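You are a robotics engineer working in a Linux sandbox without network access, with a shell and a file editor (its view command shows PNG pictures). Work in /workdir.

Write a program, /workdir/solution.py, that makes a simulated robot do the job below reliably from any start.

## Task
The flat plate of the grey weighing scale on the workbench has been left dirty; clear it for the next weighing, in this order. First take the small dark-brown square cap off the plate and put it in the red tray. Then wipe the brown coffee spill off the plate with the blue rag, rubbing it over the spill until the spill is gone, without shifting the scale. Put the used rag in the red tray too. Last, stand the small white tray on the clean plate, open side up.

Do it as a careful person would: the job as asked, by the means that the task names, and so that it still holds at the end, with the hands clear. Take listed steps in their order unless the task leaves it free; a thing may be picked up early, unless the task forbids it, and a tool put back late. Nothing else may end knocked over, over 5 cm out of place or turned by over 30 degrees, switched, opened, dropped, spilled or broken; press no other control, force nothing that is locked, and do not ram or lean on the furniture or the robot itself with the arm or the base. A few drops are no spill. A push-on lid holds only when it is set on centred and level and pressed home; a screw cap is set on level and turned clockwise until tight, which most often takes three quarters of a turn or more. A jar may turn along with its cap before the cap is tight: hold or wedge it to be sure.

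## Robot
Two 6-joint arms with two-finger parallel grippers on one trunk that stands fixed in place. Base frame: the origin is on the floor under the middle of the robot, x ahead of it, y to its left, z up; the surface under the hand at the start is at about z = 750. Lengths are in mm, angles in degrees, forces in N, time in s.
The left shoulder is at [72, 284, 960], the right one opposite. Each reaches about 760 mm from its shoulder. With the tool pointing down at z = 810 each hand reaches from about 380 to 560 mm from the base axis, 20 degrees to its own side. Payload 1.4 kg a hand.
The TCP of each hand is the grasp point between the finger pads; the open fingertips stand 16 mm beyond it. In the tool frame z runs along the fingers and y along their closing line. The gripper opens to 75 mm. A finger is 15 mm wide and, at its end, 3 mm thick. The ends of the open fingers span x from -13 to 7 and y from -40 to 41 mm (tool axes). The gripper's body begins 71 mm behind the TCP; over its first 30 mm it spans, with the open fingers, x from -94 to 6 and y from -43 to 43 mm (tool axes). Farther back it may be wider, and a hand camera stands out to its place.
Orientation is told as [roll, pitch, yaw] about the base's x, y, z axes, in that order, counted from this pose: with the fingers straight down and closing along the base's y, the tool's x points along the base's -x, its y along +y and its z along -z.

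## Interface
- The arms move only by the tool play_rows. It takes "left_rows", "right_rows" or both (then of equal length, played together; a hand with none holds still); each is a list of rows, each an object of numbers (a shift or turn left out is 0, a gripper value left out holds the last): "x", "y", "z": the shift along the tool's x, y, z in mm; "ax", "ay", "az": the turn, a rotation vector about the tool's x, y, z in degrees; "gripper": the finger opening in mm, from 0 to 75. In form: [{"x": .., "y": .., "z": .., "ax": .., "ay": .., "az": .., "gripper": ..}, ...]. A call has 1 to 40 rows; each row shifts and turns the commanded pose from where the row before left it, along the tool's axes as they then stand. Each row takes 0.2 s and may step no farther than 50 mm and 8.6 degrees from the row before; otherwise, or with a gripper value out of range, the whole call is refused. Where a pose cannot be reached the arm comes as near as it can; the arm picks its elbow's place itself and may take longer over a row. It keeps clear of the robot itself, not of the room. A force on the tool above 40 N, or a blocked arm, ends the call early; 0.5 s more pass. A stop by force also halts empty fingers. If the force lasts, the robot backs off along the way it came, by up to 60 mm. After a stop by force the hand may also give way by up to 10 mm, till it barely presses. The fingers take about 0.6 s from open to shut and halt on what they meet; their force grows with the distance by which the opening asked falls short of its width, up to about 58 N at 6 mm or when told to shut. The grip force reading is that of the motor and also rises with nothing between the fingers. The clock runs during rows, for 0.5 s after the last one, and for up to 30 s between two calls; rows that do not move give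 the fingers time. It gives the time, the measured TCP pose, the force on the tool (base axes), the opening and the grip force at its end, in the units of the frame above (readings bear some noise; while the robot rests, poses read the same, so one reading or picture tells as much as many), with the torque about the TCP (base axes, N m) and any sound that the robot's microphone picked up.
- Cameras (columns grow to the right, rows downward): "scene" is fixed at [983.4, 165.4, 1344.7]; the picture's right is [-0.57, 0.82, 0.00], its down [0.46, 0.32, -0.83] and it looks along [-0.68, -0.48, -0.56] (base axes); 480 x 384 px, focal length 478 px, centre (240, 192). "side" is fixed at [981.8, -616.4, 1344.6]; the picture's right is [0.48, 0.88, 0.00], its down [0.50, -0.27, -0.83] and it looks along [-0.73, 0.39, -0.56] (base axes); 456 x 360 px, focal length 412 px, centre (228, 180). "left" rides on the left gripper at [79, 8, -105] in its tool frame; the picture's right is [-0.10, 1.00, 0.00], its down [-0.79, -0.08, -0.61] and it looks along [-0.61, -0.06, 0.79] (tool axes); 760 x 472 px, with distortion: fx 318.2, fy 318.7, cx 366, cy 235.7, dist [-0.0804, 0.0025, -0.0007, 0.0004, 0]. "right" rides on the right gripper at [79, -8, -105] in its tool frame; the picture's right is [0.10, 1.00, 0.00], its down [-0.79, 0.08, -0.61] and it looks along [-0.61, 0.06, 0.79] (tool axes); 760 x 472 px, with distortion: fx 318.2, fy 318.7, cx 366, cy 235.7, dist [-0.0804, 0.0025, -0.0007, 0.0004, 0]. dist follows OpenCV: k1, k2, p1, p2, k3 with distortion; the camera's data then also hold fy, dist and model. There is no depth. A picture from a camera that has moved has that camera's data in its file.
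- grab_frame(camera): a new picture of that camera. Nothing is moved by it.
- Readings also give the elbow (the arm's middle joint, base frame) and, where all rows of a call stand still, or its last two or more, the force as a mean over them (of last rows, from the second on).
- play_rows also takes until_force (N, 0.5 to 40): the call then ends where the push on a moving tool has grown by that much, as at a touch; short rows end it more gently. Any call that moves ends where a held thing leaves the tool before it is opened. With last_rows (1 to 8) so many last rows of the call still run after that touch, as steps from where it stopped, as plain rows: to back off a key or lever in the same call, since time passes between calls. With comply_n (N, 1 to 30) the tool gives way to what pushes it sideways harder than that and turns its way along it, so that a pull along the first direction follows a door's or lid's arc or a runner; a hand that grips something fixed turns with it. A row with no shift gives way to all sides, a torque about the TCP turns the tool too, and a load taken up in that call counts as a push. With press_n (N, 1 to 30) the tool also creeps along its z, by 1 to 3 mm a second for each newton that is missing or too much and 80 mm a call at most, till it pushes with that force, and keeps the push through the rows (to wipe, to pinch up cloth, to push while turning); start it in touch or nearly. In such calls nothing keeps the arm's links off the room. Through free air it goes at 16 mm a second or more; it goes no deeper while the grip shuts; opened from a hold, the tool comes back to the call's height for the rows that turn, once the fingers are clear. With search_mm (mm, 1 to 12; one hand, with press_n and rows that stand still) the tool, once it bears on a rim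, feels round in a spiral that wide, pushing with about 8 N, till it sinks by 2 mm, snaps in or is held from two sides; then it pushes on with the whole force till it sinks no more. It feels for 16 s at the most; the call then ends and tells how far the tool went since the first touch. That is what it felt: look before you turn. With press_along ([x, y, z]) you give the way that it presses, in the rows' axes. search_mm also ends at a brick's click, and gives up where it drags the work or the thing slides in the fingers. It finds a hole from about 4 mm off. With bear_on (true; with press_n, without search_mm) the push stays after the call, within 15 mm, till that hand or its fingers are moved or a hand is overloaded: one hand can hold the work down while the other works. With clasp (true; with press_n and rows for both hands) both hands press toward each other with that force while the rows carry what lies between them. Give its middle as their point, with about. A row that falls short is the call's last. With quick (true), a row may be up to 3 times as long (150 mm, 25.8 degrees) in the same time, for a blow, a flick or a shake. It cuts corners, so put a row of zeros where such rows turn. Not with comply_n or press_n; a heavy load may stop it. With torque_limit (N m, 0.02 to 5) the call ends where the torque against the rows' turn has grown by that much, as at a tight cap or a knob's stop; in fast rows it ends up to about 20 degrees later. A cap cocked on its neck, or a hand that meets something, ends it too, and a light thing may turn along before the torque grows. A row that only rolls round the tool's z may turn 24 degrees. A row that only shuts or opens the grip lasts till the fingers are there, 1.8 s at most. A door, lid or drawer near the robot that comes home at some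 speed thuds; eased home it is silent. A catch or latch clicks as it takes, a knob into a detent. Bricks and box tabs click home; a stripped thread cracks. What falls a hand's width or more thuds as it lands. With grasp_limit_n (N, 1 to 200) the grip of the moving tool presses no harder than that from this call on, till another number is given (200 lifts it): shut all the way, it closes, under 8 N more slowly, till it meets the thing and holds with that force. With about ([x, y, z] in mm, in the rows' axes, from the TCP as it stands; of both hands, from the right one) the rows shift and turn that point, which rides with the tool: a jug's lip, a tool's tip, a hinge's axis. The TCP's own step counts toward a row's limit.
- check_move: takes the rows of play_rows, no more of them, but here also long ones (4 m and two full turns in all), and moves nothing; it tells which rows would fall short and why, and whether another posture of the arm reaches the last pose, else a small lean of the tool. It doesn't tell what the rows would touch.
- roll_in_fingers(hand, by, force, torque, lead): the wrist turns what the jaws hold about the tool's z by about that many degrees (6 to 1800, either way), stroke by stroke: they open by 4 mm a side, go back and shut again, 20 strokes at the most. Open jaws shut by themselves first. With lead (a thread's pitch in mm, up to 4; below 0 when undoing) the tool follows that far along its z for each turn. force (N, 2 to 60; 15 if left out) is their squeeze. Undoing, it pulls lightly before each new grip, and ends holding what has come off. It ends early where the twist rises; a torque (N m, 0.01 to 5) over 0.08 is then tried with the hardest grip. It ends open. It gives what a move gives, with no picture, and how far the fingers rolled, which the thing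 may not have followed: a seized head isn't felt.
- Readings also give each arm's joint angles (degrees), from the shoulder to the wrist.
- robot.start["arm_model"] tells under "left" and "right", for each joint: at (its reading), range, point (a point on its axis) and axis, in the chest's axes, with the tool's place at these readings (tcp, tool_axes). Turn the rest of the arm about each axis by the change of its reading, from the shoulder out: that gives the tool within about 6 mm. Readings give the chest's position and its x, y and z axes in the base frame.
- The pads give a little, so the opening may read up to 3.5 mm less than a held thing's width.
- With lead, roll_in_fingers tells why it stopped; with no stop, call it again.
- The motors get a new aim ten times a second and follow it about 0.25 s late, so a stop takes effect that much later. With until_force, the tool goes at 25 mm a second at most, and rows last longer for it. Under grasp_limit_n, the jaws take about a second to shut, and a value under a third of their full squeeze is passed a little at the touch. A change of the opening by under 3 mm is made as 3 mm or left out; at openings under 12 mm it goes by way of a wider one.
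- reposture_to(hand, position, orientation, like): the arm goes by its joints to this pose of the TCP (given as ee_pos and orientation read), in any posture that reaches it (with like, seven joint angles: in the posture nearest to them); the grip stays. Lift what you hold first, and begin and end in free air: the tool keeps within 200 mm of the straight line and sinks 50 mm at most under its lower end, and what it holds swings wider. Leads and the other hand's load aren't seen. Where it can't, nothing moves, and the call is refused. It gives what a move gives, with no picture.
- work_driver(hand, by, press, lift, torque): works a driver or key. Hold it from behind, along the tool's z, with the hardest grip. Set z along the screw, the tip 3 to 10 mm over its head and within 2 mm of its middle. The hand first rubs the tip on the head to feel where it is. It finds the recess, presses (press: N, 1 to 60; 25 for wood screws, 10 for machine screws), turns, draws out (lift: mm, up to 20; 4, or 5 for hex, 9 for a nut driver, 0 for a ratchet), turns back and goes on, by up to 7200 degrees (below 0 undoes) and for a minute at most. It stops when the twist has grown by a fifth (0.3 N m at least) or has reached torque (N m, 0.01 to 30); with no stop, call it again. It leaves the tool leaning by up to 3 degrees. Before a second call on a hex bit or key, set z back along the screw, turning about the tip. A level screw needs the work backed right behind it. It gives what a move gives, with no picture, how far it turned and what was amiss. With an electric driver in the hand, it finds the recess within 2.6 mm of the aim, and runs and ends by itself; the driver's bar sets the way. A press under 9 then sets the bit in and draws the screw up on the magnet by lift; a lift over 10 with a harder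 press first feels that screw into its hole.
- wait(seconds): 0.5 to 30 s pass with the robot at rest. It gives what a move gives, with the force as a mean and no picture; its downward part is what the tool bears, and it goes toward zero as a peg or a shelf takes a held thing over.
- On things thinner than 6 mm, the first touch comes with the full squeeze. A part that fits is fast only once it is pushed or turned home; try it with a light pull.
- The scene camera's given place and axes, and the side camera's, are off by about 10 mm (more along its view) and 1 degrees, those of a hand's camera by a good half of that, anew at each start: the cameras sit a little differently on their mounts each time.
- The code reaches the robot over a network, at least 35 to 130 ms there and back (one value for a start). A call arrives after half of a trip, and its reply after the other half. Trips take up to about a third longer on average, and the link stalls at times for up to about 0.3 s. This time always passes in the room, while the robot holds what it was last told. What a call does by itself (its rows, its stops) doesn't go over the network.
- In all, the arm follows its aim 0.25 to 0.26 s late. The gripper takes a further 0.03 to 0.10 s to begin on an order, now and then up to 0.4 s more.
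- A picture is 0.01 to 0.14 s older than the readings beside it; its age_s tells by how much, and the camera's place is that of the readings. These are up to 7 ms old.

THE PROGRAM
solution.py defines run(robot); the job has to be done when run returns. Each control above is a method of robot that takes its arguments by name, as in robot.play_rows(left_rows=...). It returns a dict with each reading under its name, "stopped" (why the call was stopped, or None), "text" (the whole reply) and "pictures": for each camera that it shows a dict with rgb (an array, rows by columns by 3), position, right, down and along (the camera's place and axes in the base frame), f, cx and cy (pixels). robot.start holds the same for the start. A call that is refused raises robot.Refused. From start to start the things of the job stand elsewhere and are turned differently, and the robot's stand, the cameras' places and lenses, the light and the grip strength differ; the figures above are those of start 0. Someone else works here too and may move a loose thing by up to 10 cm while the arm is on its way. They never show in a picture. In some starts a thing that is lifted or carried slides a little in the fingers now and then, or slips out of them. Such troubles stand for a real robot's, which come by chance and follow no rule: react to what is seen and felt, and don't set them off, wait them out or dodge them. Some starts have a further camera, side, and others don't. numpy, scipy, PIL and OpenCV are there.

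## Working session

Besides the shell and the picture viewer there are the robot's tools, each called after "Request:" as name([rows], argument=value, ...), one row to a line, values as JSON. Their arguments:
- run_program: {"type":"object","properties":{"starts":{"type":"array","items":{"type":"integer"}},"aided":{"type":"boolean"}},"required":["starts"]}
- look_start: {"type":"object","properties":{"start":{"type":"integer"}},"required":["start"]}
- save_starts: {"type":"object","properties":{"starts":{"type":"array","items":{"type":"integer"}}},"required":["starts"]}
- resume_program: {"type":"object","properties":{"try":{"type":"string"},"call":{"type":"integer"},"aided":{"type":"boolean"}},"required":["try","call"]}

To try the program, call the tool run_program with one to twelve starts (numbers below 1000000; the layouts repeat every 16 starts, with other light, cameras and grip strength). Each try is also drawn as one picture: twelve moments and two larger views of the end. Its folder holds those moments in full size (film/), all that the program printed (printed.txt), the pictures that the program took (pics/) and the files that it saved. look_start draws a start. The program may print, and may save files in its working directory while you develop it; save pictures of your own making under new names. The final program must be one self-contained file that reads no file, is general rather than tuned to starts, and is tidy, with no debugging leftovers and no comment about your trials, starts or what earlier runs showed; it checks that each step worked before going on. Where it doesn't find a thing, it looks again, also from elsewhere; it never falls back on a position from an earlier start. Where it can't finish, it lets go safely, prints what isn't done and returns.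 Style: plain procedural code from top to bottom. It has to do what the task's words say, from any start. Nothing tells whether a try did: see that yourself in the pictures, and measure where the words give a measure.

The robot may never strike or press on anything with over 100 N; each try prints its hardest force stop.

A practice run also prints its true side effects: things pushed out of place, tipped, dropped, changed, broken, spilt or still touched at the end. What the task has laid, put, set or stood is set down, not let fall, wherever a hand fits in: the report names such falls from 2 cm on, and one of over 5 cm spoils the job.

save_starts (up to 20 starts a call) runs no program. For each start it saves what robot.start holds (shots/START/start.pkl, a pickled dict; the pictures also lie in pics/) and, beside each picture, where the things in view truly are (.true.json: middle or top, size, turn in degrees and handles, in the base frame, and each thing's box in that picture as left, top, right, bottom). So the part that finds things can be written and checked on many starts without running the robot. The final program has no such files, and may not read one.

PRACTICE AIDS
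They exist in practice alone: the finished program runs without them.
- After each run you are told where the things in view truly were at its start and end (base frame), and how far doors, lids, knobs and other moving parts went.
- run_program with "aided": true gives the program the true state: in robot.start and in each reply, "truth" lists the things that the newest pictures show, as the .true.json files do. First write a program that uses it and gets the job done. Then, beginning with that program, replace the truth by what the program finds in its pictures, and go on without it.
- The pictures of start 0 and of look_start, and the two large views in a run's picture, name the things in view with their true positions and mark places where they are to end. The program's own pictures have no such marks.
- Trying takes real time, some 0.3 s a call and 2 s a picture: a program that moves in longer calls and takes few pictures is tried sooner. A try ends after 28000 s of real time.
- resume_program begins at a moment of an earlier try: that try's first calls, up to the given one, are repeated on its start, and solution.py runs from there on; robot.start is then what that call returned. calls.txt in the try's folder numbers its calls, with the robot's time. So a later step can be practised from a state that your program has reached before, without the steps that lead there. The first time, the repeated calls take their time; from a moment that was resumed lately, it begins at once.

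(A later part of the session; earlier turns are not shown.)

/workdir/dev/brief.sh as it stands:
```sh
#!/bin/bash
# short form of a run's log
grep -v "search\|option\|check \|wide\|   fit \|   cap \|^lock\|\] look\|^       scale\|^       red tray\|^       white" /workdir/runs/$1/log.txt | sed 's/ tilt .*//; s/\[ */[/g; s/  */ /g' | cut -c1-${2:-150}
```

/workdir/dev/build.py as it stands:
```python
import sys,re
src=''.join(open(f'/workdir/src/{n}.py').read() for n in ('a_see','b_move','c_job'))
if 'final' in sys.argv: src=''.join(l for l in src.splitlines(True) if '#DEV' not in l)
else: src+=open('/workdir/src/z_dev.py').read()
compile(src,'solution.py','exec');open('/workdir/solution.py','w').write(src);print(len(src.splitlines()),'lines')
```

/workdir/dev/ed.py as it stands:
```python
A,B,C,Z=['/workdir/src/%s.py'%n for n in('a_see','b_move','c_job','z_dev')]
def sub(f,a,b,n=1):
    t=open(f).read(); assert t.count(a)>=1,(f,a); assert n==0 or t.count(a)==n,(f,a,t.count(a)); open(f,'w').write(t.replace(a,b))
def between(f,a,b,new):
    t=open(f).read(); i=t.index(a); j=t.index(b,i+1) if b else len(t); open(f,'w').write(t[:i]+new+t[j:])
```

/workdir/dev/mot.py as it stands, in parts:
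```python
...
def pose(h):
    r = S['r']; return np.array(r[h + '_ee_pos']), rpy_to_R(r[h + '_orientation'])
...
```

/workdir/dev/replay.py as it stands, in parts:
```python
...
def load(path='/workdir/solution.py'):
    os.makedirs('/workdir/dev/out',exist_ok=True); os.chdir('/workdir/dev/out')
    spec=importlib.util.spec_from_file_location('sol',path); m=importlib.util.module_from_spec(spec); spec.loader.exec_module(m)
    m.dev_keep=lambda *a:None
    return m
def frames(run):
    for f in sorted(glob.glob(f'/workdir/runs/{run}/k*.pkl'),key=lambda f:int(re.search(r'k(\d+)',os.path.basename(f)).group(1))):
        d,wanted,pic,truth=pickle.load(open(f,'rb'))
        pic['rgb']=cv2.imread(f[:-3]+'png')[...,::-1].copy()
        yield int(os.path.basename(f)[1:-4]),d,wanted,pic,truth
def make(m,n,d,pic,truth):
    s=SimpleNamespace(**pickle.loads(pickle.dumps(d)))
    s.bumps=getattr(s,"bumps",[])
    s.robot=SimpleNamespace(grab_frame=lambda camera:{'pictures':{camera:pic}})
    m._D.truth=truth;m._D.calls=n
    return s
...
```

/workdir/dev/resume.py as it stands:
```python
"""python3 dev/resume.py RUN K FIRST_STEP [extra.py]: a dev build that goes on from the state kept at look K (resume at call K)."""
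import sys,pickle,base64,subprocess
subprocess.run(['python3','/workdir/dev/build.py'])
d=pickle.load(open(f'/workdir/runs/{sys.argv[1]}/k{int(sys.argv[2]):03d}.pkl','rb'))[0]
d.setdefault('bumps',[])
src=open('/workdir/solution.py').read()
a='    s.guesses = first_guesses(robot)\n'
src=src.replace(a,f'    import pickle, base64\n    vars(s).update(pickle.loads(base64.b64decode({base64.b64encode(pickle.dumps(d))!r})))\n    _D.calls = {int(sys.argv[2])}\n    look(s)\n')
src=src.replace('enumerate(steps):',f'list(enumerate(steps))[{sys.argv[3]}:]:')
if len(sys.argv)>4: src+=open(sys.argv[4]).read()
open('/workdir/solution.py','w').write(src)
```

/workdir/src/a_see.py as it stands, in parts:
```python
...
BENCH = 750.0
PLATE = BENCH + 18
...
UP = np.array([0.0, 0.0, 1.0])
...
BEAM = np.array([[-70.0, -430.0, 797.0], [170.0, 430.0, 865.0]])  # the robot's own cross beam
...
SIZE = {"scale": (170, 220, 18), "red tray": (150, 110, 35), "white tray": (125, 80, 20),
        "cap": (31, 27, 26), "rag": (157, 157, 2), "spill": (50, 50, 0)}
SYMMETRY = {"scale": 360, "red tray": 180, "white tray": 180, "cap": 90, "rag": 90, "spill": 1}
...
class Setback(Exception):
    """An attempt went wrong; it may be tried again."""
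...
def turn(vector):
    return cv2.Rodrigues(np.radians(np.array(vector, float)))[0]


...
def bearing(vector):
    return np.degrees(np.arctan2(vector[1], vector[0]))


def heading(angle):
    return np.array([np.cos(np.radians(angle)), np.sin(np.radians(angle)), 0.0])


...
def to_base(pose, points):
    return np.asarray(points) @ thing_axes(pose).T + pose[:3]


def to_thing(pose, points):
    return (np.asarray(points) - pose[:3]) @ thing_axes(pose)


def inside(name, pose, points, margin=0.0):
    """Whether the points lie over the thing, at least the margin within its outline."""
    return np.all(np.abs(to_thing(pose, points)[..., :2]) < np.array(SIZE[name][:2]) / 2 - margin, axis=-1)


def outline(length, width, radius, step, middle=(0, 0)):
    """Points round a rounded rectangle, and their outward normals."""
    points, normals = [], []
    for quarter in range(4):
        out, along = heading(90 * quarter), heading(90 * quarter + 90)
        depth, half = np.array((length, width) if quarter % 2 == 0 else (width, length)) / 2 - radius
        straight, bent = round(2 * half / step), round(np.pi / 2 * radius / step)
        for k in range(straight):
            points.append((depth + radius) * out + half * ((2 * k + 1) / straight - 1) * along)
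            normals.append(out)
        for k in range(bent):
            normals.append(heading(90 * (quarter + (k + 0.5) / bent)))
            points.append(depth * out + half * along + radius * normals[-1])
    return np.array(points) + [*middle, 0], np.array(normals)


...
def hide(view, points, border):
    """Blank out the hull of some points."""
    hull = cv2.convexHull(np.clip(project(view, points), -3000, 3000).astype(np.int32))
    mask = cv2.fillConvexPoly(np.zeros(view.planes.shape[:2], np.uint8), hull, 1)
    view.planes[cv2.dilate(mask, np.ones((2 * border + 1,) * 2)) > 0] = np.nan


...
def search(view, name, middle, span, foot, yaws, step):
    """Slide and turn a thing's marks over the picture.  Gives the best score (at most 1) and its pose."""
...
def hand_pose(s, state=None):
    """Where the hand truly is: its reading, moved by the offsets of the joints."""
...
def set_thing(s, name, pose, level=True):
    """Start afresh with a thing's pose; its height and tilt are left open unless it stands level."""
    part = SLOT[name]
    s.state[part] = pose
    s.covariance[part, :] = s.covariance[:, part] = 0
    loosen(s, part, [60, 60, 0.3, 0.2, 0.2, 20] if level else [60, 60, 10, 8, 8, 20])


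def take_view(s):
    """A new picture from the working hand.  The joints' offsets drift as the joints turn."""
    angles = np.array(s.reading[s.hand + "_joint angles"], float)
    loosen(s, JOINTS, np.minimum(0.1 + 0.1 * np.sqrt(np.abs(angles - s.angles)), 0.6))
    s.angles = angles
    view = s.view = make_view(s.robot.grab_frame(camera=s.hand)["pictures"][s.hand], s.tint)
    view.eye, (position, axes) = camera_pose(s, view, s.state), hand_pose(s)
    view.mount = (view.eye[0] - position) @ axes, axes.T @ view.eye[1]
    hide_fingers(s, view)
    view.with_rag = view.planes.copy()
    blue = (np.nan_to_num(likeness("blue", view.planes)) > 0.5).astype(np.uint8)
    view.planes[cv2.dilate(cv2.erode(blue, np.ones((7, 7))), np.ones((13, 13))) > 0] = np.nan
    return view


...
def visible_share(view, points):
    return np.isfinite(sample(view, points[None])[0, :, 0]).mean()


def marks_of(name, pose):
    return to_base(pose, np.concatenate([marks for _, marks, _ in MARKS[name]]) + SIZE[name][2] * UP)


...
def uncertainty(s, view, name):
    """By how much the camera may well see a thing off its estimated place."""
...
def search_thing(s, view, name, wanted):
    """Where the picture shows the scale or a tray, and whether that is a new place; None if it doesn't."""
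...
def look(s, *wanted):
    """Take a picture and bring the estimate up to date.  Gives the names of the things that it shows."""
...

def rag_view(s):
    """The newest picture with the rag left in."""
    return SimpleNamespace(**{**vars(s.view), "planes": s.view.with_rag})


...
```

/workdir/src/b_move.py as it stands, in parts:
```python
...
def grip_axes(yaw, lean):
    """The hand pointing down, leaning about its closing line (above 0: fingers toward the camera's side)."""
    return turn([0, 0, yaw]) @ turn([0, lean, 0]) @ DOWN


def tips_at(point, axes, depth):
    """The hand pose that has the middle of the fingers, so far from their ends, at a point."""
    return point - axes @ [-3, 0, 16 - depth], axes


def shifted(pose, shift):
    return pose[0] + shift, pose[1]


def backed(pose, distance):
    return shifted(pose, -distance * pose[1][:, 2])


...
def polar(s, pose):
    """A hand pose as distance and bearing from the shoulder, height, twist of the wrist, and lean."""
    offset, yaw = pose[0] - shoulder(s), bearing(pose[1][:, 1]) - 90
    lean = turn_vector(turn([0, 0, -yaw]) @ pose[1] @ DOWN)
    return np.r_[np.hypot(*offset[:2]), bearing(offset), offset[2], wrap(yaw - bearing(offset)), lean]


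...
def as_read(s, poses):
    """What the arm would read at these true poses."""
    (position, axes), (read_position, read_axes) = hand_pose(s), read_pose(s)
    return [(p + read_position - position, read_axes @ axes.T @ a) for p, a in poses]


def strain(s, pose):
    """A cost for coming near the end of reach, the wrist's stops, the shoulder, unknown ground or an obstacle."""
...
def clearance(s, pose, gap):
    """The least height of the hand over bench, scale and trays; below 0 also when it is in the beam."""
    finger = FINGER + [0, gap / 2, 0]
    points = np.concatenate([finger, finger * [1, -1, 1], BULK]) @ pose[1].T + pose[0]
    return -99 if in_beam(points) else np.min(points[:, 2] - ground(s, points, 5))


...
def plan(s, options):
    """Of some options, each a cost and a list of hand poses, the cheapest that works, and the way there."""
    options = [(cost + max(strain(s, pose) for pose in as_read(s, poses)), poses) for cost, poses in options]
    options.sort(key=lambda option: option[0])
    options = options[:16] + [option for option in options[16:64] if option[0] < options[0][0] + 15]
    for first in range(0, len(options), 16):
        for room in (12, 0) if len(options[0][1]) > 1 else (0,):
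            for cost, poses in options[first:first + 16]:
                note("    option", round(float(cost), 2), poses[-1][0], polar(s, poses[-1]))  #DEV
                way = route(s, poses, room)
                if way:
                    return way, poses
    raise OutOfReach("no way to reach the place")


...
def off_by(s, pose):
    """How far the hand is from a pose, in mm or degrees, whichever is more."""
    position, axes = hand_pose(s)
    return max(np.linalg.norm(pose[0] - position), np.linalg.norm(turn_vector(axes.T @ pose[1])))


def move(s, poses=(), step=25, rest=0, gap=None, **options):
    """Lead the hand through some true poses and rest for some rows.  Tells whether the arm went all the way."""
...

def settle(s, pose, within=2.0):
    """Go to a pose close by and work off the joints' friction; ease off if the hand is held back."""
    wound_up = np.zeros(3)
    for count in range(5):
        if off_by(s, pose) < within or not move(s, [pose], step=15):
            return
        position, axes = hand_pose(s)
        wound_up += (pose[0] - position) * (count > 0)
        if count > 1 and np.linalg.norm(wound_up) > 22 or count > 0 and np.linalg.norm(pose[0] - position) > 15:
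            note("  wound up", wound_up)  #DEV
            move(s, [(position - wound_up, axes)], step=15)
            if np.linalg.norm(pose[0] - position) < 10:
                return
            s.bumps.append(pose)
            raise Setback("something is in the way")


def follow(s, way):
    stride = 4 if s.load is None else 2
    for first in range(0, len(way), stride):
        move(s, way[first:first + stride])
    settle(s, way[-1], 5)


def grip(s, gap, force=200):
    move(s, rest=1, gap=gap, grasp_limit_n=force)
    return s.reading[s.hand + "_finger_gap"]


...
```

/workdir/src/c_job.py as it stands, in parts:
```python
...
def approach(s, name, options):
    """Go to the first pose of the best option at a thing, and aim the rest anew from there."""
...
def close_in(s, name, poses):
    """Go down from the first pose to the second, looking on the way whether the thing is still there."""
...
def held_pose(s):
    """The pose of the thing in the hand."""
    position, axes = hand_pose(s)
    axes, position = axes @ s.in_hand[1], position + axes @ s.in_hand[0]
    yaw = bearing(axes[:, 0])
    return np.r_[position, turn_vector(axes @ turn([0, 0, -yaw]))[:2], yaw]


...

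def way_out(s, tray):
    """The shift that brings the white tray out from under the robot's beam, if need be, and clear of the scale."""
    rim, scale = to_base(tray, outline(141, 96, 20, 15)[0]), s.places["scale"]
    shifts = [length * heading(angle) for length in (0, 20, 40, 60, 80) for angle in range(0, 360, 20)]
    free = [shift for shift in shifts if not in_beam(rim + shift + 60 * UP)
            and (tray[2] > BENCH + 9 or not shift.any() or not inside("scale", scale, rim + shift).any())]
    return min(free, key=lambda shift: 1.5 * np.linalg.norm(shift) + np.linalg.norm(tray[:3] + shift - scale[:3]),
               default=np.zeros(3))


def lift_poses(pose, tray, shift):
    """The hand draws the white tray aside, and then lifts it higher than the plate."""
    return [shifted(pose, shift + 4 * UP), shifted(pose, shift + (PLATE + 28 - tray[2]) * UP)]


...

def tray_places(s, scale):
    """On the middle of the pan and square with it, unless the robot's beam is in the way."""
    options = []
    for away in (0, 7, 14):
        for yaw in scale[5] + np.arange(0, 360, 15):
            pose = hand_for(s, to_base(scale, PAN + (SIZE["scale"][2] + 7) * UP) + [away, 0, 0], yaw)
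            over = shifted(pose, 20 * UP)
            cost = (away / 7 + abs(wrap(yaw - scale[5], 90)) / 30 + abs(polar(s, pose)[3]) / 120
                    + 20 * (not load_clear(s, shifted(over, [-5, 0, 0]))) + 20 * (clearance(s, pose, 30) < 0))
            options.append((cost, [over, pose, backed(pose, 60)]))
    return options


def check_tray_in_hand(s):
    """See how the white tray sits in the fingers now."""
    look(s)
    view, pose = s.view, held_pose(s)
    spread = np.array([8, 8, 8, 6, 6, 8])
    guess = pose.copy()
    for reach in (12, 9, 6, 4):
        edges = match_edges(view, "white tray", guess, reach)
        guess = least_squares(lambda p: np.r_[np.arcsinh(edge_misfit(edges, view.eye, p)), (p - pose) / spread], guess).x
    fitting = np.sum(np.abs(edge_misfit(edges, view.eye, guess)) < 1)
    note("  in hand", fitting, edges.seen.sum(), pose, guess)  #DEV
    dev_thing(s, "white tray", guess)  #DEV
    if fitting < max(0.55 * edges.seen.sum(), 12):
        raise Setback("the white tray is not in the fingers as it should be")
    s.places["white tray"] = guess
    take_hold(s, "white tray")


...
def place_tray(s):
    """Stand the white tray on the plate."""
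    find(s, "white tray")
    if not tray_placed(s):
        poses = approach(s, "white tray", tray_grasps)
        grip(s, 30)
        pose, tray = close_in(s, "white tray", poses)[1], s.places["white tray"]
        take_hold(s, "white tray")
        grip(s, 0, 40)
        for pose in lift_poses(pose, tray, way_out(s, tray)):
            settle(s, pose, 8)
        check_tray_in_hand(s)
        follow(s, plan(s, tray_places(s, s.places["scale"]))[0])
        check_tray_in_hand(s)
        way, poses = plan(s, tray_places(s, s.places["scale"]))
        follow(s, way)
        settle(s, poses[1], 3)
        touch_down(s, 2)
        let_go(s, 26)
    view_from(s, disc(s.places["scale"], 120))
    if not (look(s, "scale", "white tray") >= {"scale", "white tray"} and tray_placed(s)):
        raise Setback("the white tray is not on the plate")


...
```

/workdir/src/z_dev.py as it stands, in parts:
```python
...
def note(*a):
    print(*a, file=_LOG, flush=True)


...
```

```bash
cd /workdir && python3 - <<'E'
import sys; sys.path.insert(0,'dev')
from ed import *
between(B,'def settle(s, pose','def follow(s, way)','''def settle(s, pose, within=2.0):
    """Go to a pose close by and work off the joints' friction; ease off if the hand is held back."""
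    pushed = np.zeros(3)
    for count in range(5):
        if off_by(s, pose) < within or not move(s, [pose], step=15):
            return
        position, axes = hand_pose(s)
        pushed += pose[0] - position
        if count > 0 and np.linalg.norm(pose[0] - position) > 15:
            s.bumps.append(pose)
            move(s, [(position - pushed, axes)], step=15)
            raise Setback("something is in the way")


''')
# hide what is held from the fit of the other things
sub(A,'''    view.with_rag = view.planes.copy()
''','''    view.with_loose = view.planes.copy()
    if s.load is not None:
        hide(view, s.load @ axes.T + position, 6)
''')
sub(A,'''    """A new picture from the working hand.  The joints' offsets drift as the joints turn."""''',
'''    """A new picture from the working hand, with the rag and what is held blanked out.

    The joints' offsets drift as the joints turn."""''')
sub(A,'''def rag_view(s):
    """The newest picture with the rag left in."""
    return SimpleNamespace(**{**vars(s.view), "planes": s.view.with_rag})''','''def full_view(s):
    """The newest picture with the rag and what is held left in."""
    return SimpleNamespace(**{**vars(s.view), "planes": s.view.with_loose})''')
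sub(A,'rag_view(s)','full_view(s)',0)
sub(C,'rag_view(s)','full_view(s)',0)
sub(C,'view, pose = s.view, held_pose(s)','view, pose = full_view(s), held_pose(s)')
sub(C,'max(0.55 * edges.seen.sum(), 12)','max(0.4 * edges.seen.sum(), 12)')
sub(C,'''PAN + (SIZE["scale"][2] + 7) * UP) + [away, 0, 0], yaw)
            over = shifted(pose, 20 * UP)''','''PAN + (SIZE["scale"][2] + 11) * UP) + [away, 0, 0], yaw)
            over = shifted(pose, 16 * UP)''')
sub(C,'20 * (clearance(s, pose, 30) < 0))','20 * (clearance(s, pose, 30) < 4))')
E
grep -n "with_rag\|rag_view" src/*.py dev/*.py; sed -n '/^def search_thing/,/^def look/p' src/a_see.py
```

```text
dev/sol_before_shift.py:405:    view.with_rag = view.planes.copy()
dev/sol_before_shift.py:552:    colours = sample(SimpleNamespace(**{**vars(s.view), "planes": s.view.with_rag}), points)
dev/sol_before_shift.py:562:    view = SimpleNamespace(**{**vars(s.view), "planes": s.view.with_rag})
def search_thing(s, view, name, wanted):
    """Where the picture shows the scale or a tray, and whether that is a new place; None if it doesn't."""
    last, score, pose = s.places.get(name), -1, None
    if last is not None:
        span = np.clip(2.5 * uncertainty(s, view, name), 20, 50)
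        note("   span", name, round(span))  #DEV
        score, pose = search(view, name, last, span, last[2], last[5] + np.arange(-6, 7, 2), 2)
        pose[3:5] = last[3:5]
        seen = visible_share(view, marks_of(name, last))
        if seen < 0.15 or score < (0 if name == "scale" else 0.3 * seen):
            pose = None
    best = None if pose is None else (pose, False)
    if wanted:
        middle, span, least = (s.middle, 340, 0.45) if last is None else (last, 150, 0.45)
        if name == "scale":
            spill_score, spill = search(view, "spill", middle, span, PLATE, [0], 3)
            middle, span = (spill, 70) if spill_score > 0.45 else (middle, span)
            least = 0.17 if last is None or spill_score > 0.45 else 0.36
        for foot in (BENCH, PLATE) if name == "white tray" else (BENCH,):
            wide_score, pose = search(view, name, middle, span, foot, np.arange(0, SYMMETRY[name], 3), 2.5)
            least = max(least, 0.4 * visible_share(view, marks_of(name, pose)))
            fitting = name != "white tray" or inside("scale", s.places["scale"], pose[:3]) == (foot == PLATE)
            note("   wide", name, round(float(wide_score), 2), round(least, 2), pose)  #DEV
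            if fitting and wide_score > max(least, score + 0.1):
                score, best = wide_score - 0.1, (pose, True)
    note("   search", name, round(float(score), 2), best)  #DEV
    return best


def look(s, *wanted):
```

```bash
cd /workdir && python3 - <<'E'
import sys; sys.path.insert(0,'dev')
from ed import *
between(A,'def search_thing(s, view','def look(s, *wanted)','''def search_thing(s, view, name, wanted):
    """Where the picture shows the scale or a tray, and whether that is a new place; None if it doesn't."""
    last, score, best = s.places.get(name), -1, None
    if last is not None:
        span = np.clip(2.5 * uncertainty(s, view, name), 20, 50)
        score, pose = search(view, name, last, span, last[2], last[5] + np.arange(-6, 7, 2), 2)
        pose[3:5] = last[3:5]
        seen = visible_share(view, marks_of(name, last))
        if seen >= 0.15 and score >= (0 if name == "scale" else 0.3 * seen):
            best = pose, False
    if wanted:
        middle, span, least = (s.middle, 340, 0.45) if last is None else (last, 150, 0.45)
        if name == "scale":
            spill_score, spill = search(view, "spill", middle, span, PLATE, [0], 3)
            middle, span = (spill, 70) if spill_score > 0.45 else (middle, span)
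            least = 0.17 if last is None or spill_score > 0.45 else 0.36
        for foot in (BENCH, PLATE) if name == "white tray" else (BENCH,):
            wide_score, pose = search(view, name, middle, span, foot, np.arange(0, SYMMETRY[name], 3), 2.5)
            seen, uncovered = visible_share(view, marks_of(name, pose)), 1 - under_beam(marks_of(name, pose)).mean()
            needed, possible = max(least, 0.4 * seen), True
            if name == "white tray":
                needed = min(needed, max(0.2, 0.65 * seen, 0.55 * uncovered))
                possible = inside("scale", s.places["scale"], pose[:3]) == (foot == PLATE)
            note("   wide", name, round(float(wide_score), 2), round(needed, 2), pose)  #DEV
            if possible and wide_score > max(needed, score + 0.1):
                score, best = wide_score - 0.1, (pose, True)
    note("   search", name, round(float(score), 2), best)  #DEV
    return best


''')
sub(A,'''def outline(length''','''def under_beam(points):
    return np.all((points[:, :2] > BEAM[0, :2]) & (points[:, :2] < BEAM[1, :2]), axis=1)


def outline(length''')
between(C,'def way_out(s, tray)','def lift_poses','''def way_out(s, tray, reluctance=1.5):
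    """A shift of the white tray toward the scale, out from under the robot's beam and clear of the scale."""
    rim, scale = to_base(tray, outline(141, 96, 20, 15)[0]), s.places["scale"]
    shifts = [length * heading(angle) for length in (0, 20, 40, 60, 80) for angle in range(0, 360, 20)]
    free = [shift for shift in shifts if not under_beam(rim + shift).any()
            and (tray[2] > BENCH + 9 or not shift.any() or not inside("scale", scale, rim + shift).any())]
    return min(free, default=np.zeros(3),
               key=lambda shift: reluctance * np.linalg.norm(shift) + np.linalg.norm(tray[:3] + shift - scale[:3]))


''')
sub(C,'''def tray_places(s, scale):''','''def tray_hooks(s, tray):
    """The shut fingers dip into the white tray, leaning toward where it is to go, and draw it there."""
    options, shift = [], way_out(s, tray, 0.5)
    along = heading(bearing(shift))
    points = to_base(tray, np.concatenate([outline(125 - 2 * k, 80 - 2 * k, 0, 18)[0] for k in (14, 20, 26, 32)]))
    for point in points[(points - tray[:3]) @ along > 0]:
        ahead, aside = (point - tray[:3]) @ along, np.cross(point - tray[:3], along)[2]
        for veer in (0, 30, -30):
            for lean in (10, 20, 28, 36, 44):
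                for side in (-90, 90):
                    yaw = bearing(shift) + veer
                    pose = tips_at(point + 10 * UP, turn(lean * heading(yaw + 90)) @ grip_axes(yaw + side, 0), 0)
                    drawn = shifted(pose, shift + 8 * along)
                    if min(clearance(s, pose, 0), clearance(s, backed(drawn, 25), 0) - 10) > 1:
                        cost = lean / 12 + abs(veer) / 30 + abs(aside) / 12 - ahead / 15
                        options.append((cost, [backed(pose, 60), pose, drawn]))
    return options


def draw_tray(s):
    """Draw the white tray over the bench to where the fingers can get round a wall."""
    poses = approach(s, "white tray", tray_hooks)
    grip(s, 0, 10)
    _, start, end = close_in(s, "white tray", poses)
    shift = end[0] - start[0]
    for share in (0.25, 0.5, 0.75, 1, 0.9):
        settle(s, shifted(start, share * shift), 5)
    s.places["white tray"][:2] += shift[:2]
    set_thing(s, "white tray", s.places["white tray"])
    settle(s, backed(hand_pose(s), 50), 6)
    grip(s, 75)


def tray_places(s, scale):''')
sub(C,'''        poses = approach(s, "white tray", tray_grasps)
        grip(s, 30)
''','''        try:
            poses = approach(s, "white tray", tray_grasps)
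        except OutOfReach:
            draw_tray(s)
            poses = approach(s, "white tray", tray_grasps)
        grip(s, 30)
''')
sub(B,'''    for first in range(0, len(options), 16):
        for room in (12, 0) if len(options[0][1]) > 1 else (0,):''','''    for first in range(0, len(options), 16):
        for room in (12, 0) if len(options[first][1]) > 1 else (0,):''')
E
python3 dev/build.py; cat > dev/t4.py <<'E'
import sys;sys.path.insert(0,'/workdir/dev')
from replay import *
import time
m=load();m.dev_look=lambda *a:None;m.note=lambda *a:None
def go(run,K,tray=None):
    n,d,w,pic,truth=[f for f in frames(run) if f[0]==K][0]
    s=make(m,n,d,pic,truth); m.look(s,'white tray')
    if tray is not None: s.places['white tray']=np.array(tray,float)
    t=s.places['white tray'];print(run,K,t,'shift',m.way_out(s,t,.5))
    for f in (m.tray_grasps,m.tray_hooks):
        t0=time.time();o=f(s,t)
        o=sorted([(c+max(m.strain(s,p) for p in m.as_read(s,ps)),c,ps) for c,ps in o],key=lambda x:x[0])
        print(f.__name__,len(o),'%.1fs'%(time.time()-t0))
        for c,c0,ps in o[:3]: print('   %.1f %.1f'%(c,c0),m.to_thing(t,ps[1][0]+ps[1][1]@[-3,0,16]),m.polar(s,ps[1]))
go('024_start28',145)
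for p in ([790,-300,750,0,0,0],[770,-300,750,0,0,45],[760,-300,750,0,0,90],[740,-430,750,0,0,20]): go('024_start28',145,p)
go('024_start97',173)
for p in ([10,414,750,0,0,176],[9,460,750,0,0,171],[40,420,750,0,0,173],[55,405,750,0,0,173]): go('024_start97',173,p)
E
python3 dev/t4.py
```

```text
1508 lines
024_start28 145 [ 728.6 -349.6  750.    -0.1   -0.2  172.7] shift [-80.   0.   0.]
tray_grasps 192 0.2s
   36.1 5.6 [36.  38.5 11.8] [ 622.4   -7.5 -186.3    0.2   -0.   -32.2    0. ]
   38.7 5.7 [ 36.  -38.5  11.8] [ 626.8   -0.5 -186.3   -6.8   -0.   -32.2    0. ]
   55.3 5.0 [18.  38.5 11.8] [ 640.4   -7.5 -186.2    0.2   -0.   -32.2    0. ]
tray_hooks 351 0.5s
   1.9 0.5 [42.5 10.  10. ] [ 618.4   -5.3 -187.1   95.3  -36.     0.     0. ]
   2.3 1.6 [ 42.5 -10.   10. ] [ 619.4   -3.4 -187.1   93.4  -36.     0.     0. ]
   2.5 0.7 [36.5  7.  10. ] [ 624.5   -5.  -187.1   95.   -36.     0.     0. ]
024_start28 145 [ 790. -300.  750.    0.    0.    0.] shift [-80.   0.   0.]
tray_grasps 192 0.2s
   124.2 5.7 [-36.   38.5  11.8] [ 684.1    3.2 -186.1   -3.2    0.   -32.     0. ]
   125.2 5.7 [-36.  -38.5  11.8] [ 684.1   -3.2 -186.1    3.2    0.   -32.     0. ]
   160.6 5.0 [-18.   38.5  11.8] [ 702.     3.2 -186.1   -3.2    0.   -32.     0. ]
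tray_hooks 349 0.5s
   15.9 3.1 [-34. -20.  10.] [ 685.3   -1.9 -188.4   91.9  -44.     0.    -0. ]
   18.0 3.1 [-34.  20.  10.] [ 685.3    1.9 -188.4  -91.9   44.    -0.    -0. ]
   18.2 1.6 [-30.5   0.   10. ] [ 688.4   -0.2 -188.4   90.2  -44.     0.    -0. ]
024_start28 145 [ 770. -300.  750.    0.    0.   45.] shift [-80.   0.   0.]
tray_grasps 192 0.2s
   99.7 6.7 [-61.   14.   11.8] [ 649.7   -2.2 -186.1  -42.8   -0.   -32.    -0. ]
   111.8 6.0 [-36.   38.5  11.8] [ 649.6   -0.5 -186.1   45.5   -0.   -32.     0. ]
   116.9 6.5 [-61.   -0.   11.8] [ 660.    -3.1 -186.1  -41.9   -0.   -32.    -0. ]
tray_hooks 341 0.5s
   12.9 4.0 [-30.5  -0.   10. ] [ 677.8   -2.1 -188.4   92.1  -44.     0.    -0. ]
   13.4 3.1 [-20.3   8.   10. ] [ 678.9   -1.  -188.4   91.   -44.     0.    -0. ]
   16.6 3.1 [-20.3   8.   10. ] [ 678.9   -0.5 -188.4  -89.5   44.    -0.    -0. ]
024_start28 145 [ 760. -300.  750.    0.    0.   90.] shift [-80.   0.   0.]
tray_grasps 192 0.2s
   114.4 6.3 [61.  14.  11.8] [ 677.7    5.2 -186.1   -5.2    0.   -32.     0. ]
   115.8 6.3 [-61.   14.   11.8] [ 677.7   -5.1 -186.1    5.1    0.   -32.     0. ]
   141.2 6.2 [61.   0.  11.8] [ 691.7    5.1 -186.1   -5.1    0.   -32.     0. ]
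tray_hooks 346 0.5s
   15.2 3.1 [-0.  8. 10.] [ 680.9   -0.2 -188.4   90.2  -44.     0.    -0. ]
   15.5 4.8 [-20.3   8.   10. ] [ 681.3   -1.9 -188.4   91.9  -44.     0.    -0. ]
   16.4 6.5 [-42.5  10.   10. ] [ 680.4   -3.8 -188.4   93.8  -44.     0.    -0. ]
024_start28 145 [ 740. -430.  750.    0.    0.   20.] shift [-75.2  27.4   0. ]
tray_grasps 192 0.2s
   65.4 5.9 [-36.   38.5  11.8] [ 632.2  -10.  -186.1   30.    -0.   -32.     0. ]
   86.4 5.2 [-18.   38.5  11.8] [ 647.9   -9.2 -186.1   29.2   -0.   -32.     0. ]
   94.8 6.8 [-61.   14.   11.8] [ 627.1  -11.7 -186.1  -58.3   -0.   -32.    -0. ]
tray_hooks 358 0.5s
   8.9 3.7 [-30.5   0.   10. ] [ 654.8  -12.3 -188.4   82.3  -44.    -0.    -0. ]
   9.0 3.0 [-36.5   7.   10. ] [ 646.9  -11.5 -188.4  -98.5   44.    -0.    -0. ]
   9.1 2.9 [-20.3   8.   10. ] [ 659.3  -11.2 -188.4   81.2  -44.    -0.    -0. ]
024_start97 173 [ 55.1 496.9 750.1   0.    0.2 171.4] shift [18.8 -6.8  0. ]
tray_grasps 192 0.2s
   8.9 5.1 [-18.  -38.5  10.2] [ 232.9   84.6 -183.6  -93.2   -0.    22.2   -0. ]
   9.4 4.4 [-18.  -38.5   8.6] [ 233.1   85.2 -184.9  -93.9   -0.    12.2   -0. ]
   9.6 4.3 [-36.  -38.5   6.5] [ 232.5   81.7 -187.4  -90.3   -0.     0.2   -0. ]
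tray_hooks 1 0.1s
   15.6 1.5 [-42.5 -10.   10. ] [ 203.4   77.3 -184.9   22.7   20.     0.     0. ]
024_start97 173 [ 10. 414. 750.   0.   0. 176.] shift [40.  69.3  0. ]
tray_grasps 192 0.2s
   34.2 14.8 [ 61.  -14.   10.2] [ 174.3  129.  -183.6  -43.     0.    22.    -0. ]
   117.0 106.7 [-61.  -14.   10.2] [ 127.6   84.5 -183.6    1.5    0.    22.    -0. ]
   121.1 104.5 [-18.  -38.5   6.5] [ 153.3   99.9 -187.3   76.1    0.     0.    -0. ]
tray_hooks 32 0.2s
   22.2 3.9 [-27.4 -14.   10. ] [ 137.8  100.3 -186.9 -100.3  -36.     0.     0. ]
   22.7 3.8 [-0. -8. 10.] [ 141.5  111.7 -186.9 -111.7  -36.     0.     0. ]
   22.9 3.1 [ -9.1 -14.   10. ] [ 143.4  107.4 -186.9 -107.4  -36.     0.     0. ]
024_start97 173 [  9. 460. 750.   0.   0. 171.] shift [75.2 27.4  0. ]
tray_grasps 192 0.2s
   10.1 4.9 [-18.  -38.5  10.2] [ 194.8   95.4 -185.8   75.6   -0.   -22.    -0. ]
   10.2 5.0 [-36.  -38.5   8.6] [ 191.5   90.9 -186.2   80.1   -0.   -12.    -0. ]
   10.3 5.3 [ -0.  -38.5  11.8] [ 199.3   99.8 -186.    71.2   -0.   -32.    -0. ]
tray_hooks 19 0.2s
   10.0 1.3 [-36.5  -7.   10. ] [ 163.8   92.8 -184.8   47.2   20.    -0.    -0. ]
   10.9 0.7 [-27.4 -14.   10. ] [ 172.6   95.3 -184.8   44.7   20.    -0.    -0. ]
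   11.2 1.5 [-20.3  -8.   10. ] [ 168.8   98.1 -184.8   41.9   20.    -0.    -0. ]
024_start97 173 [ 40. 420. 750.   0.   0. 173.] shift [40.  69.3  0. ]
tray_grasps 192 0.1s
   28.5 12.4 [ 61.  -14.    8.6] [ 162.2  119.  -184.9  -36.     0.    12.    -0. ]
   34.6 14.8 [ 61.  -14.   10.2] [ 164.5  118.4 -183.6  -35.4    0.    22.    -0. ]
   116.3 106.7 [-61.  -14.   10.2] [ 136.6   71.8 -183.6   11.2    0.    22.    -0. ]
tray_hooks 49 0.2s
   17.4 3.2 [-34. -20.  10.] [ 143.9   84.7 -185.7  -84.7  -28.     0.     0. ]
   17.5 2.3 [-17. -20.  10.] [ 145.4   91.4 -185.7  -91.4  -28.     0.     0. ]
   19.2 2.8 [ -0. -20.  10.] [ 148.9   97.9 -185.7  -97.9  -28.     0.     0. ]
024_start97 173 [ 55. 405. 750.   0.   0. 173.] shift [13.9 78.8  0. ]
tray_grasps 192 0.1s
   115.8 106.8 [-61.  -14.   10.2] [ 128.5   63.3 -183.6   19.7    0.    22.    -0. ]
   120.5 104.3 [ -0.  -38.5   6.5] [ 143.    88.9 -187.3   84.1    0.     0.    -0. ]
   120.8 104.6 [-18.  -38.5   6.5] [ 142.2   84.1 -187.3  -91.1    0.     0.     0. ]
tray_hooks 11 0.2s
   19.6 4.3 [-34. -20.  10.] [ 134.    77.1 -186.9  -87.1  -36.    -0.    -0. ]
   28.9 2.9 [-17. -20.  10.] [ 133.    81.8 -186.9   88.2   36.     0.     0. ]
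   29.7 1.8 [ -0. -20.  10.] [ 133.7   89.1 -186.9   80.9   36.     0.     0. ]
```

```bash
cd /workdir && python3 - <<'E'
import sys; sys.path.insert(0,'dev')
from ed import *
sub(C,'''    along = heading(bearing(shift))
    points =''','''    along, after = heading(bearing(shift)), SimpleNamespace(places={**s.places, "white tray": tray + [*shift, 0, 0, 0]})
    points =''')
sub(C,'''                    drawn = shifted(pose, shift + 8 * along)
                    if min(clearance(s, pose, 0), clearance(s, backed(drawn, 25), 0) - 10) > 1:
                        cost = lean / 12 + abs(veer) / 30 + abs(aside) / 12 - ahead / 15
                        options.append((cost, [backed(pose, 60), pose, drawn]))''','''                    if clearance(s, pose, 0) > 1 and clearance(after, shifted(pose, shift), 0) > 1:
                        cost = lean / 12 + abs(veer) / 30 + abs(aside) / 12 - ahead / 15
                        options.append((cost, [backed(pose, 60), pose, shifted(pose, shift + 8 * along)]))''')
E
python3 dev/resume.py 024_start28 145 3
```

```text
1507 lines
```

Request:
resume_program(try="024_start28", call=145, aided=true)

```text
start 28: the program ran to its end; ended at 296 s after 213 calls; force stops 0; side effects: none; picture: runs/026_start28/film.png
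truly, at the start (base frame, mm): square bottle cap middle [388.0, -297.0, 781.0], turned 20.0 degrees; reject tray middle [270.0, -235.0, 767.0], turned -180.0 degrees; cleaning rag middle [258.0, -388.0, 751.0], its own corners [[337.0, -306.0, 751.0], [180.0, -309.0, 751.0], [181.0, -466.0, 753.0], [338.0, -463.0, 751.0]], 100% lying open; weighing tray middle [640.0, -360.0, 760.0], turned -6.0 degrees; kitchen scale pan top [450.0, -338.0, 768.0], turned -180.0 degrees; staking pin middle [139.0, -535.0, 796.0], slid to -0.0 (shut 0.0, open 6.0); right press trigger middle [73.0, -498.0, 785.0], slid to -0.0 (shut 0.0, open 3.0); kitchen scale tare button middle [395.0, -234.0, 769.0], slid to -0.0 (shut 0.0, open 2.0); kitchen scale middle [450.0, -320.0, 759.0], turned -180.0 degrees; wand stem middle [414.0, -697.0, 763.0], turned -115.0 degrees; wand stem middle [462.0, -710.0, 763.0], turned 157.0 degrees; parts tray middle [440.0, -730.0, 762.0], turned 177.0 degrees; flocked tip middle [272.0, -780.0, 757.0], turned 71.0 degrees
truly, at the end (base frame, mm): square bottle cap middle [271.0, -206.0, 767.0], turned 91.0 degrees; reject tray middle [270.0, -235.0, 767.0], turned 180.0 degrees; cleaning rag middle [267.0, -244.0, 767.0], its own corners [[340.0, -191.0, 755.0], [231.0, -210.0, 756.0], [201.0, -286.0, 755.0], [314.0, -269.0, 755.0]], 38% lying open; weighing tray middle [464.0, -345.0, 778.0], turned -6.0 degrees; kitchen scale pan top [450.0, -338.0, 768.0], turned -180.0 degrees; kitchen scale middle [450.0, -320.0, 759.0], turned -180.0 degrees; kitchen scale tare button middle [395.0, -234.0, 769.0], slid to -0.0 (shut 0.0, open 2.0); wand stem middle [414.0, -697.0, 763.0], turned -115.0 degrees; middle press air lever middle [682.0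, -486.0, 794.0], turned to 0.0 degrees (shut 90.0, open 0.0); wand stem middle [462.0, -710.0, 763.0], turned 157.0 degrees; parts tray middle [440.0, -730.0, 762.0], turned 177.0 degrees; wand stem middle [487.0, -726.0, 763.0], turned 164.0 degrees; wand stem middle [433.0, -760.0, 763.0], turned -96.0 degrees; hex key middle [590.0, -720.0, 752.0], turned -100.0 degrees; right press trigger middle [73.0, -498.0, 785.0], slid to -0.0 (shut 0.0, open 3.0); tip tray middle [265.0, -800.0, 757.0], turned -90.0 degrees
truly, parts that move: staking pin slides from 0 (shut) to 6 (open) mm: -0 at the start, -0 to -0 on the way, -0 at the end; right press trigger slides from 0 (shut) to 3 (open) mm: -0 at the start, -0 to -0 on the way, -0 at the end; kitchen scale tare button slides from 0 (shut) to 2 (open) mm: -0 at the start, -0 to -0 on the way, -0 at the end; middle press air lever turns from 90 (shut) to 0 (open) degrees: 0 at the start, 0 to 0 on the way, 0 at the end; middle press trigger slides from 0 (shut) to 3 (open) mm: -0 at the start, -0 to -0 on the way, -0 at the end
Done: cap and rag are in the red tray, and the white tray stands on the clean plate.
```

```bash
cd /workdir && bash dev/brief.sh 026_start28 190 | head -90; grep -n "white tray \[" runs/026_start28/log.txt | cut -c1-150; ls runs/026_start28/v*
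```

```text
===== stand the white tray on the plate
 [303] 230.9 move [587.2 -318.3 902.2] [64.4 -21.7 -10.5 2. ] off [0.7 -2.8 -15.9] F [7.9, -1.1, 2.4] gap 74.8 0.1 
 [304] 232.8 move [641.2 -356.2 827.5] [95.4 -35.6 0.4 -0.1] off [1.6 -0.2 -6.2] F [5.2, 1.2, 1.5] gap 74.8 0.0 
 [305] 233.6 move [643.3 -356.5 819.8] [95.4 -36. 0. -0. ] off [-0.6 0.1 1.5] F [-2.4, 0.8, 2.1] gap 74.8 0.0 
 approach white tray 1.6855471302671097
 [307] 239.8 move [643. -355.1 818.3] [96. -35.9 0.1 -0. ] off F [-1.0, 0.0, 1.7] gap 0.0 0.1 
 [308] 240.8 move [643.3 -356.6 818.7] [95.7 -35.9 -0.1 0. ] off [0.6 -0.5 2.6] F [3.9, -0.1, 0.1] gap 0.0 0.0 
 close in white tray 0.0
 [309] 242.0 move [664.1 -357.7 796. ] [95. -36.1 0. -0. ] off [-0.8 0.5 -1.3] F [-8.4, -0.7, 1.3] gap 0.0 0.0 
 close in white tray 1.649650763090468
 [311] 244.0 move [679.6 -356.9 772.2] [95. -36. 0. -0.] off [0.8 0.7 0.6] F [-11.9, 0.6, 2.2] gap 0.0 0.1 
 close in white tray 0.9850945664570263
 [313] 245.8 move [666.6 -357.2 771.4] [95.6 -37.3 0.1 -0. ] off [-8.1 1.5 1.4] F [9.4, -0.5, -0.5] gap 0.0 0.0 
 [314] 246.7 move [658.8 -356.6 771.7] [95.6 -36.1 -0. 0. ] off [-0.3 0.9 1.1] F [11.1, -0.7, -2.4] gap 0.0 0.0 
 [315] 247.7 move [634.4 -355.9 771.2] [95.7 -35.3 -0.1 0. ] off [2.1 0.1 1.6] F [6.4, 0.1, -1.8] gap 0.0 0.0 
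 [316] 248.9 move [612. -356.5 771.7] [95.6 -35.5 -0. 0. ] off [2.5 0.8 1.1] F [9.0, -0.1, -2.5] gap 0.0 0.1 
 [317] 250.0 move [592.2 -354.8 771.7] [95.7 -35.7 -0. 0. ] off [0.3 -1.1 1.1] F [5.7, 0.2, -2.3] gap 0.0 0.0 
 [318] 250.8 move [599.5 -355.5 778.1] [96. -36.2 -0. 0. ] off [1.8 -0.3 -5.3] F [-3.6, 0.9, 2.8] gap 0.0 0.0 
 [319] 251.7 move [598.4 -356.1 771.6] [96. -35.7 -0.1 0. ] off [2.9 0.3 1.2] F [-8.3, 1.3, 3.1] gap 0.0 0.0 
 [320] 253.1 move [574.3 -355.3 806.7] [96.4 -36. 0. -0. ] off [-5. -0.8 5.5] F [4.8, 1.0, -1.8] gap 0.0 0.1 
 [321] 253.9 move [568.5 -357.1 811.8] [96.3 -35.3 -0.2 0.1] off [0.8 0.9 0.4] F [7.5, 0.6, -3.3] gap 0.0 0.0 
 [322] 255.2 move [566.7 -357. 810.2] [96.6 -34.9 -0. 0. ] off F [3.9, -0.1, -2.0] gap 74.5 0.1 
 [325] 259.8 move [579.2 -322.9 825.2] [34.8 -15.5 -19.3 2.6] off [-3.1 -1.7 -4.2] F [-10.8, 0.3, -0.1] gap 74.5 0.1 
 [326] 262.2 move [584.1 -299.4 819.1] [-7.5 0.8 -30.9 -0.2] off [0.2 -0.7 9.7] F [6.9, -0.7, -0.5] gap 74.5 0.0 
 [327] 263.0 move [583.6 -300.8 827.6] [-7.5 0.1 -32.1 -0. ] off [0.7 0.7 1.2] F [2.8, -0.7, -2.0] gap 74.5 0.2 
 approach white tray 2.422519315165384
 [329] 265.1 move [585.3 -302.4 826.5] [-7.3 0.3 -32.2 -0.1] off F [1.1, -0.1, -2.2] gap 30.4 0.3 
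 [330] 266.0 move [585.1 -298.5 826.9] [-7.3 -0.2 -32.2 0.1] off [0.1 0.1 1.8] F [-1.9, -0.9, -1.3] gap 30.4 0.1 
 close in white tray 0.0
 [331] 267.2 move [602.1 -299.5 810. ] [-7.2 -0. -32.8 0. ] off [2. -1.2 -11.5] F [-7.3, -0.3, 1.3] gap 30.4 0.0 
 [332] 268.1 move [606.7 -300.5 799.9] [-7. -0.2 -32.7 0. ] off [-2.5 -0.2 -1.4] F [-8.3, 0.5, 2.1] gap 30.4 0.1 
 close in white tray 1.1679894639809194
 [334] 270.3 move [619.1 -302.1 774.4] [-7. -0.2 -32.1 0.1] off [0.4 -1.2 -0.7] F [-8.0, -0.3, 1.0] gap 30.4 0.3 
 close in white tray 1.062615284872033
 [336] 273.4 move [622. -303.2 775.3] [-6.9 0.1 -32.8 -0. ] off F [-6.4, 0.2, 2.1] gap 2.0 34.3 
 [337] 274.6 move [611.7 -302.8 799.8] [-7.1 -0.2 -30. 0. ] off [7.6 -0.4 19.9] F [2.9, -0.5, -4.1] gap 2.0 34.7 
 [338] 275.7 move [618.6 -303.1 818.4] [-7.6 -0.1 -32. 0. ] off [0.6 -0. 1.2] F [-1.7, 0.8, -3.0] gap 2.0 34.5 
 in hand 27 37 [641.4 -346.4 794.4 0.2 -0.1 171.5] [639.5 -340.9 797.2 4.3 -3. 177.4]
 [341] 277.7 move [560.5 -303.6 824.1] [-7.3 -0.9 -31.7 0.3] off [-4.9 2.1 -7. ] F [6.4, -1.2, -1.1] gap 2.0 34.1 
 [342] 279.2 move [493.1 -300.1 819.4] [-6.2 -3. -30.8 0.8] off [-0.5 0.1 -3.7] F [5.0, -0.7, -1.9] gap 2.0 34.4 
 [343] 280.6 move [429.4 -298.2 814.1] [-5.3 -4.5 -29.3 1.2] off [0.2 -0.9 0.2] F [6.0, -0.1, -2.4] gap 2.0 34.0 
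 in hand 28 36 [451.2 -336.3 795. 0.2 0.4 -179.7] [447.7 -333.1 796.9 0.6 0.2 -178.6]
 [346] 282.5 move [433.3 -302. 815.8] [-5.7 -5.4 -30.3 1.5] off [0.5 0.1 -3.5] F [-2.5, 0.4, 0.5] gap 2.0 34.8 
 [347] 283.6 move [435. -301.9 799.4] [-6.1 -5.2 -29.7 1.4] off [-1.1 0. -3.1] F [-0.5, -0.5, 1.9] gap 2.0 34.2 
 [348] 284.4 move [435.8 -302.1 797.1] [-6.1 -5.1 -29.8 1.4] off [-2. 0.2 -0.7] F [-4.2, -0.2, 1.8] gap 2.0 34.6 
 [349] 286.2 move [443.4 -301.3 794.6] [-6.3 -4.9 -31.5 1.4] off F [-0.5, 0.3, 4.4] gap 2.0 35.0 press 
 [350] 287.3 move [441.8 -301.7 791. ] [-6.2 -4.9 -31.1 1.4] off F [0.2, 0.3, 2.0] gap 26.1 0.0 
 [351] 288.3 move [427.2 -300.1 805.4] [-6.2 -5. -30. 1.3] off [2. 1.8 7. ] F [6.3, -0.1, -2.8] gap 26.1 0.0 
 [352] 289.1 move [428.9 -297.7 813.2] [-7.1 -4.8 -31.1 1.4] off [0.3 -0.6 -0.8] F [2.9, -0.5, -2.4] gap 26.1 0.1 
 [353] 290.4 move [410.7 -292. 847.4] [-7.8 -4.7 -31.2 1.3] off [-1.7 -1.1 -1. ] F [4.3, 0.1, -0.5] gap 26.1 0.1 
 [354] 291.8 move [407.9 -292. 847.3] [-7.7 -4.9 -30.8 1.4] off F [1.6, -0.7, -1.6] gap 74.5 0.0 
 [356] 294.7 move [422.6 -437.6 877.5] [17.9 -3.6 -5.8 0.2] off [5. 6.8 4. ] F [-0.9, 1.1, -0.7] gap 74.5 0.0 
 [357] 295.8 move [421.4 -469. 888.5] [22.2 -0.7 0.6 -0. ] off [2.2 0.9 1.5] F [-10.9, 4.9, -2.2] gap 74.5 0.0 
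7:       white tray [ 728.5 -349.7  750.    -0.1   -0.2  172.6] err [-0.5 -2.7  0. ] yaw -0.4 rel [0.9 5.1 2.2] tilt 0 
17:       white tray [ 730.1 -348.9  750.    -0.1   -0.2  172.9] err [ 1.1 -1.9  0. ] yaw -0.1 rel [-0.8  3.7  2.2] tilt 0 
26:       white tray [ 730.5 -348.6  750.    -0.1   -0.2  173.1] err [ 1.5 -1.6  0. ] yaw 0.1 rel [-1.2  3.   2.3] tilt 0 
219:       white tray [ 730.8 -348.7  750.    -0.1   -0.2  173. ] err [ 1.8 -1.7  0. ] yaw -0.0 rel [-1.5  2.8  2.3] tilt 0 
232:       white tray [ 732.  -349.6  750.    -0.    -0.2  172.8] err [ 3.  -2.6  0. ] yaw -0.2 rel [-2.6  3.6  2.3] tilt 0 
245:       white tray [ 733.2 -348.6  750.    -0.    -0.2  172.9] err [ 4.2 -1.6  0. ] yaw -0.1 rel [-3.8  2.5  2.3] tilt 0 
255:       white tray [ 733.3 -347.8  750.    -0.    -0.2  173.1] err [ 4.3 -0.8  0. ] yaw 0.1 rel [-3.8  1.6  2.3] tilt 0 
275:       white tray [ 642.6 -346.3  750.1   -0.    -0.2  172.8] err [ 1.6 -2.3  0.1] yaw -1.2 rel [-0.9  2.9  1.7] tilt 0 
289:       white tray [ 643.8 -344.4  750.1   -0.    -0.3  172.9] err [ 2.8 -0.4  0.1] yaw -1.1 rel [-1.8  1.4  1.8] tilt 0 
304:       white tray [ 643.5 -345.2  750.1   -0.    -0.3  172.6] err [ 2.5 -1.2  0.1] yaw -1.4 rel [-1.5  1.9  1.8] tilt 0 
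314:       white tray [ 642.9 -345.3  750.2   -0.    -0.2  172.2] err [ 1.9 -1.3  0.2] yaw -1.8 rel [-0.9  1.8  1.8] tilt 0 
323:       white tray [ 639.5 -340.9  797.2    4.3   -3.   177.4] err [2.5 4.1 7.2] yaw 4.4 rel [-1.2 -3.8  8.8] tilt 1 
335:       white tray [ 447.7 -333.1  796.9    0.6    0.2 -178.6] err [-1.3  8.9 12.9] yaw 6.4 rel [ 2.6 -8.5 12.9] tilt 5 
360:       white tray [ 464.5 -344.9  768.1    0.    -0.   174. ] err [0.5 0.1 0.1] yaw -0.0 rel [0.6 0.6 0.3] tilt 0 
runs/026_start28/v146.jpg
runs/026_start28/v147.jpg
runs/026_start28/v148.jpg
runs/026_start28/v301.jpg
runs/026_start28/v306.jpg
runs/026_start28/v310.jpg
runs/026_start28/v312.jpg
runs/026_start28/v323.jpg
runs/026_start28/v328.jpg
runs/026_start28/v333.jpg
runs/026_start28/v335.jpg
runs/026_start28/v339.jpg
runs/026_start28/v344.jpg
runs/026_start28/v358.jpg
```

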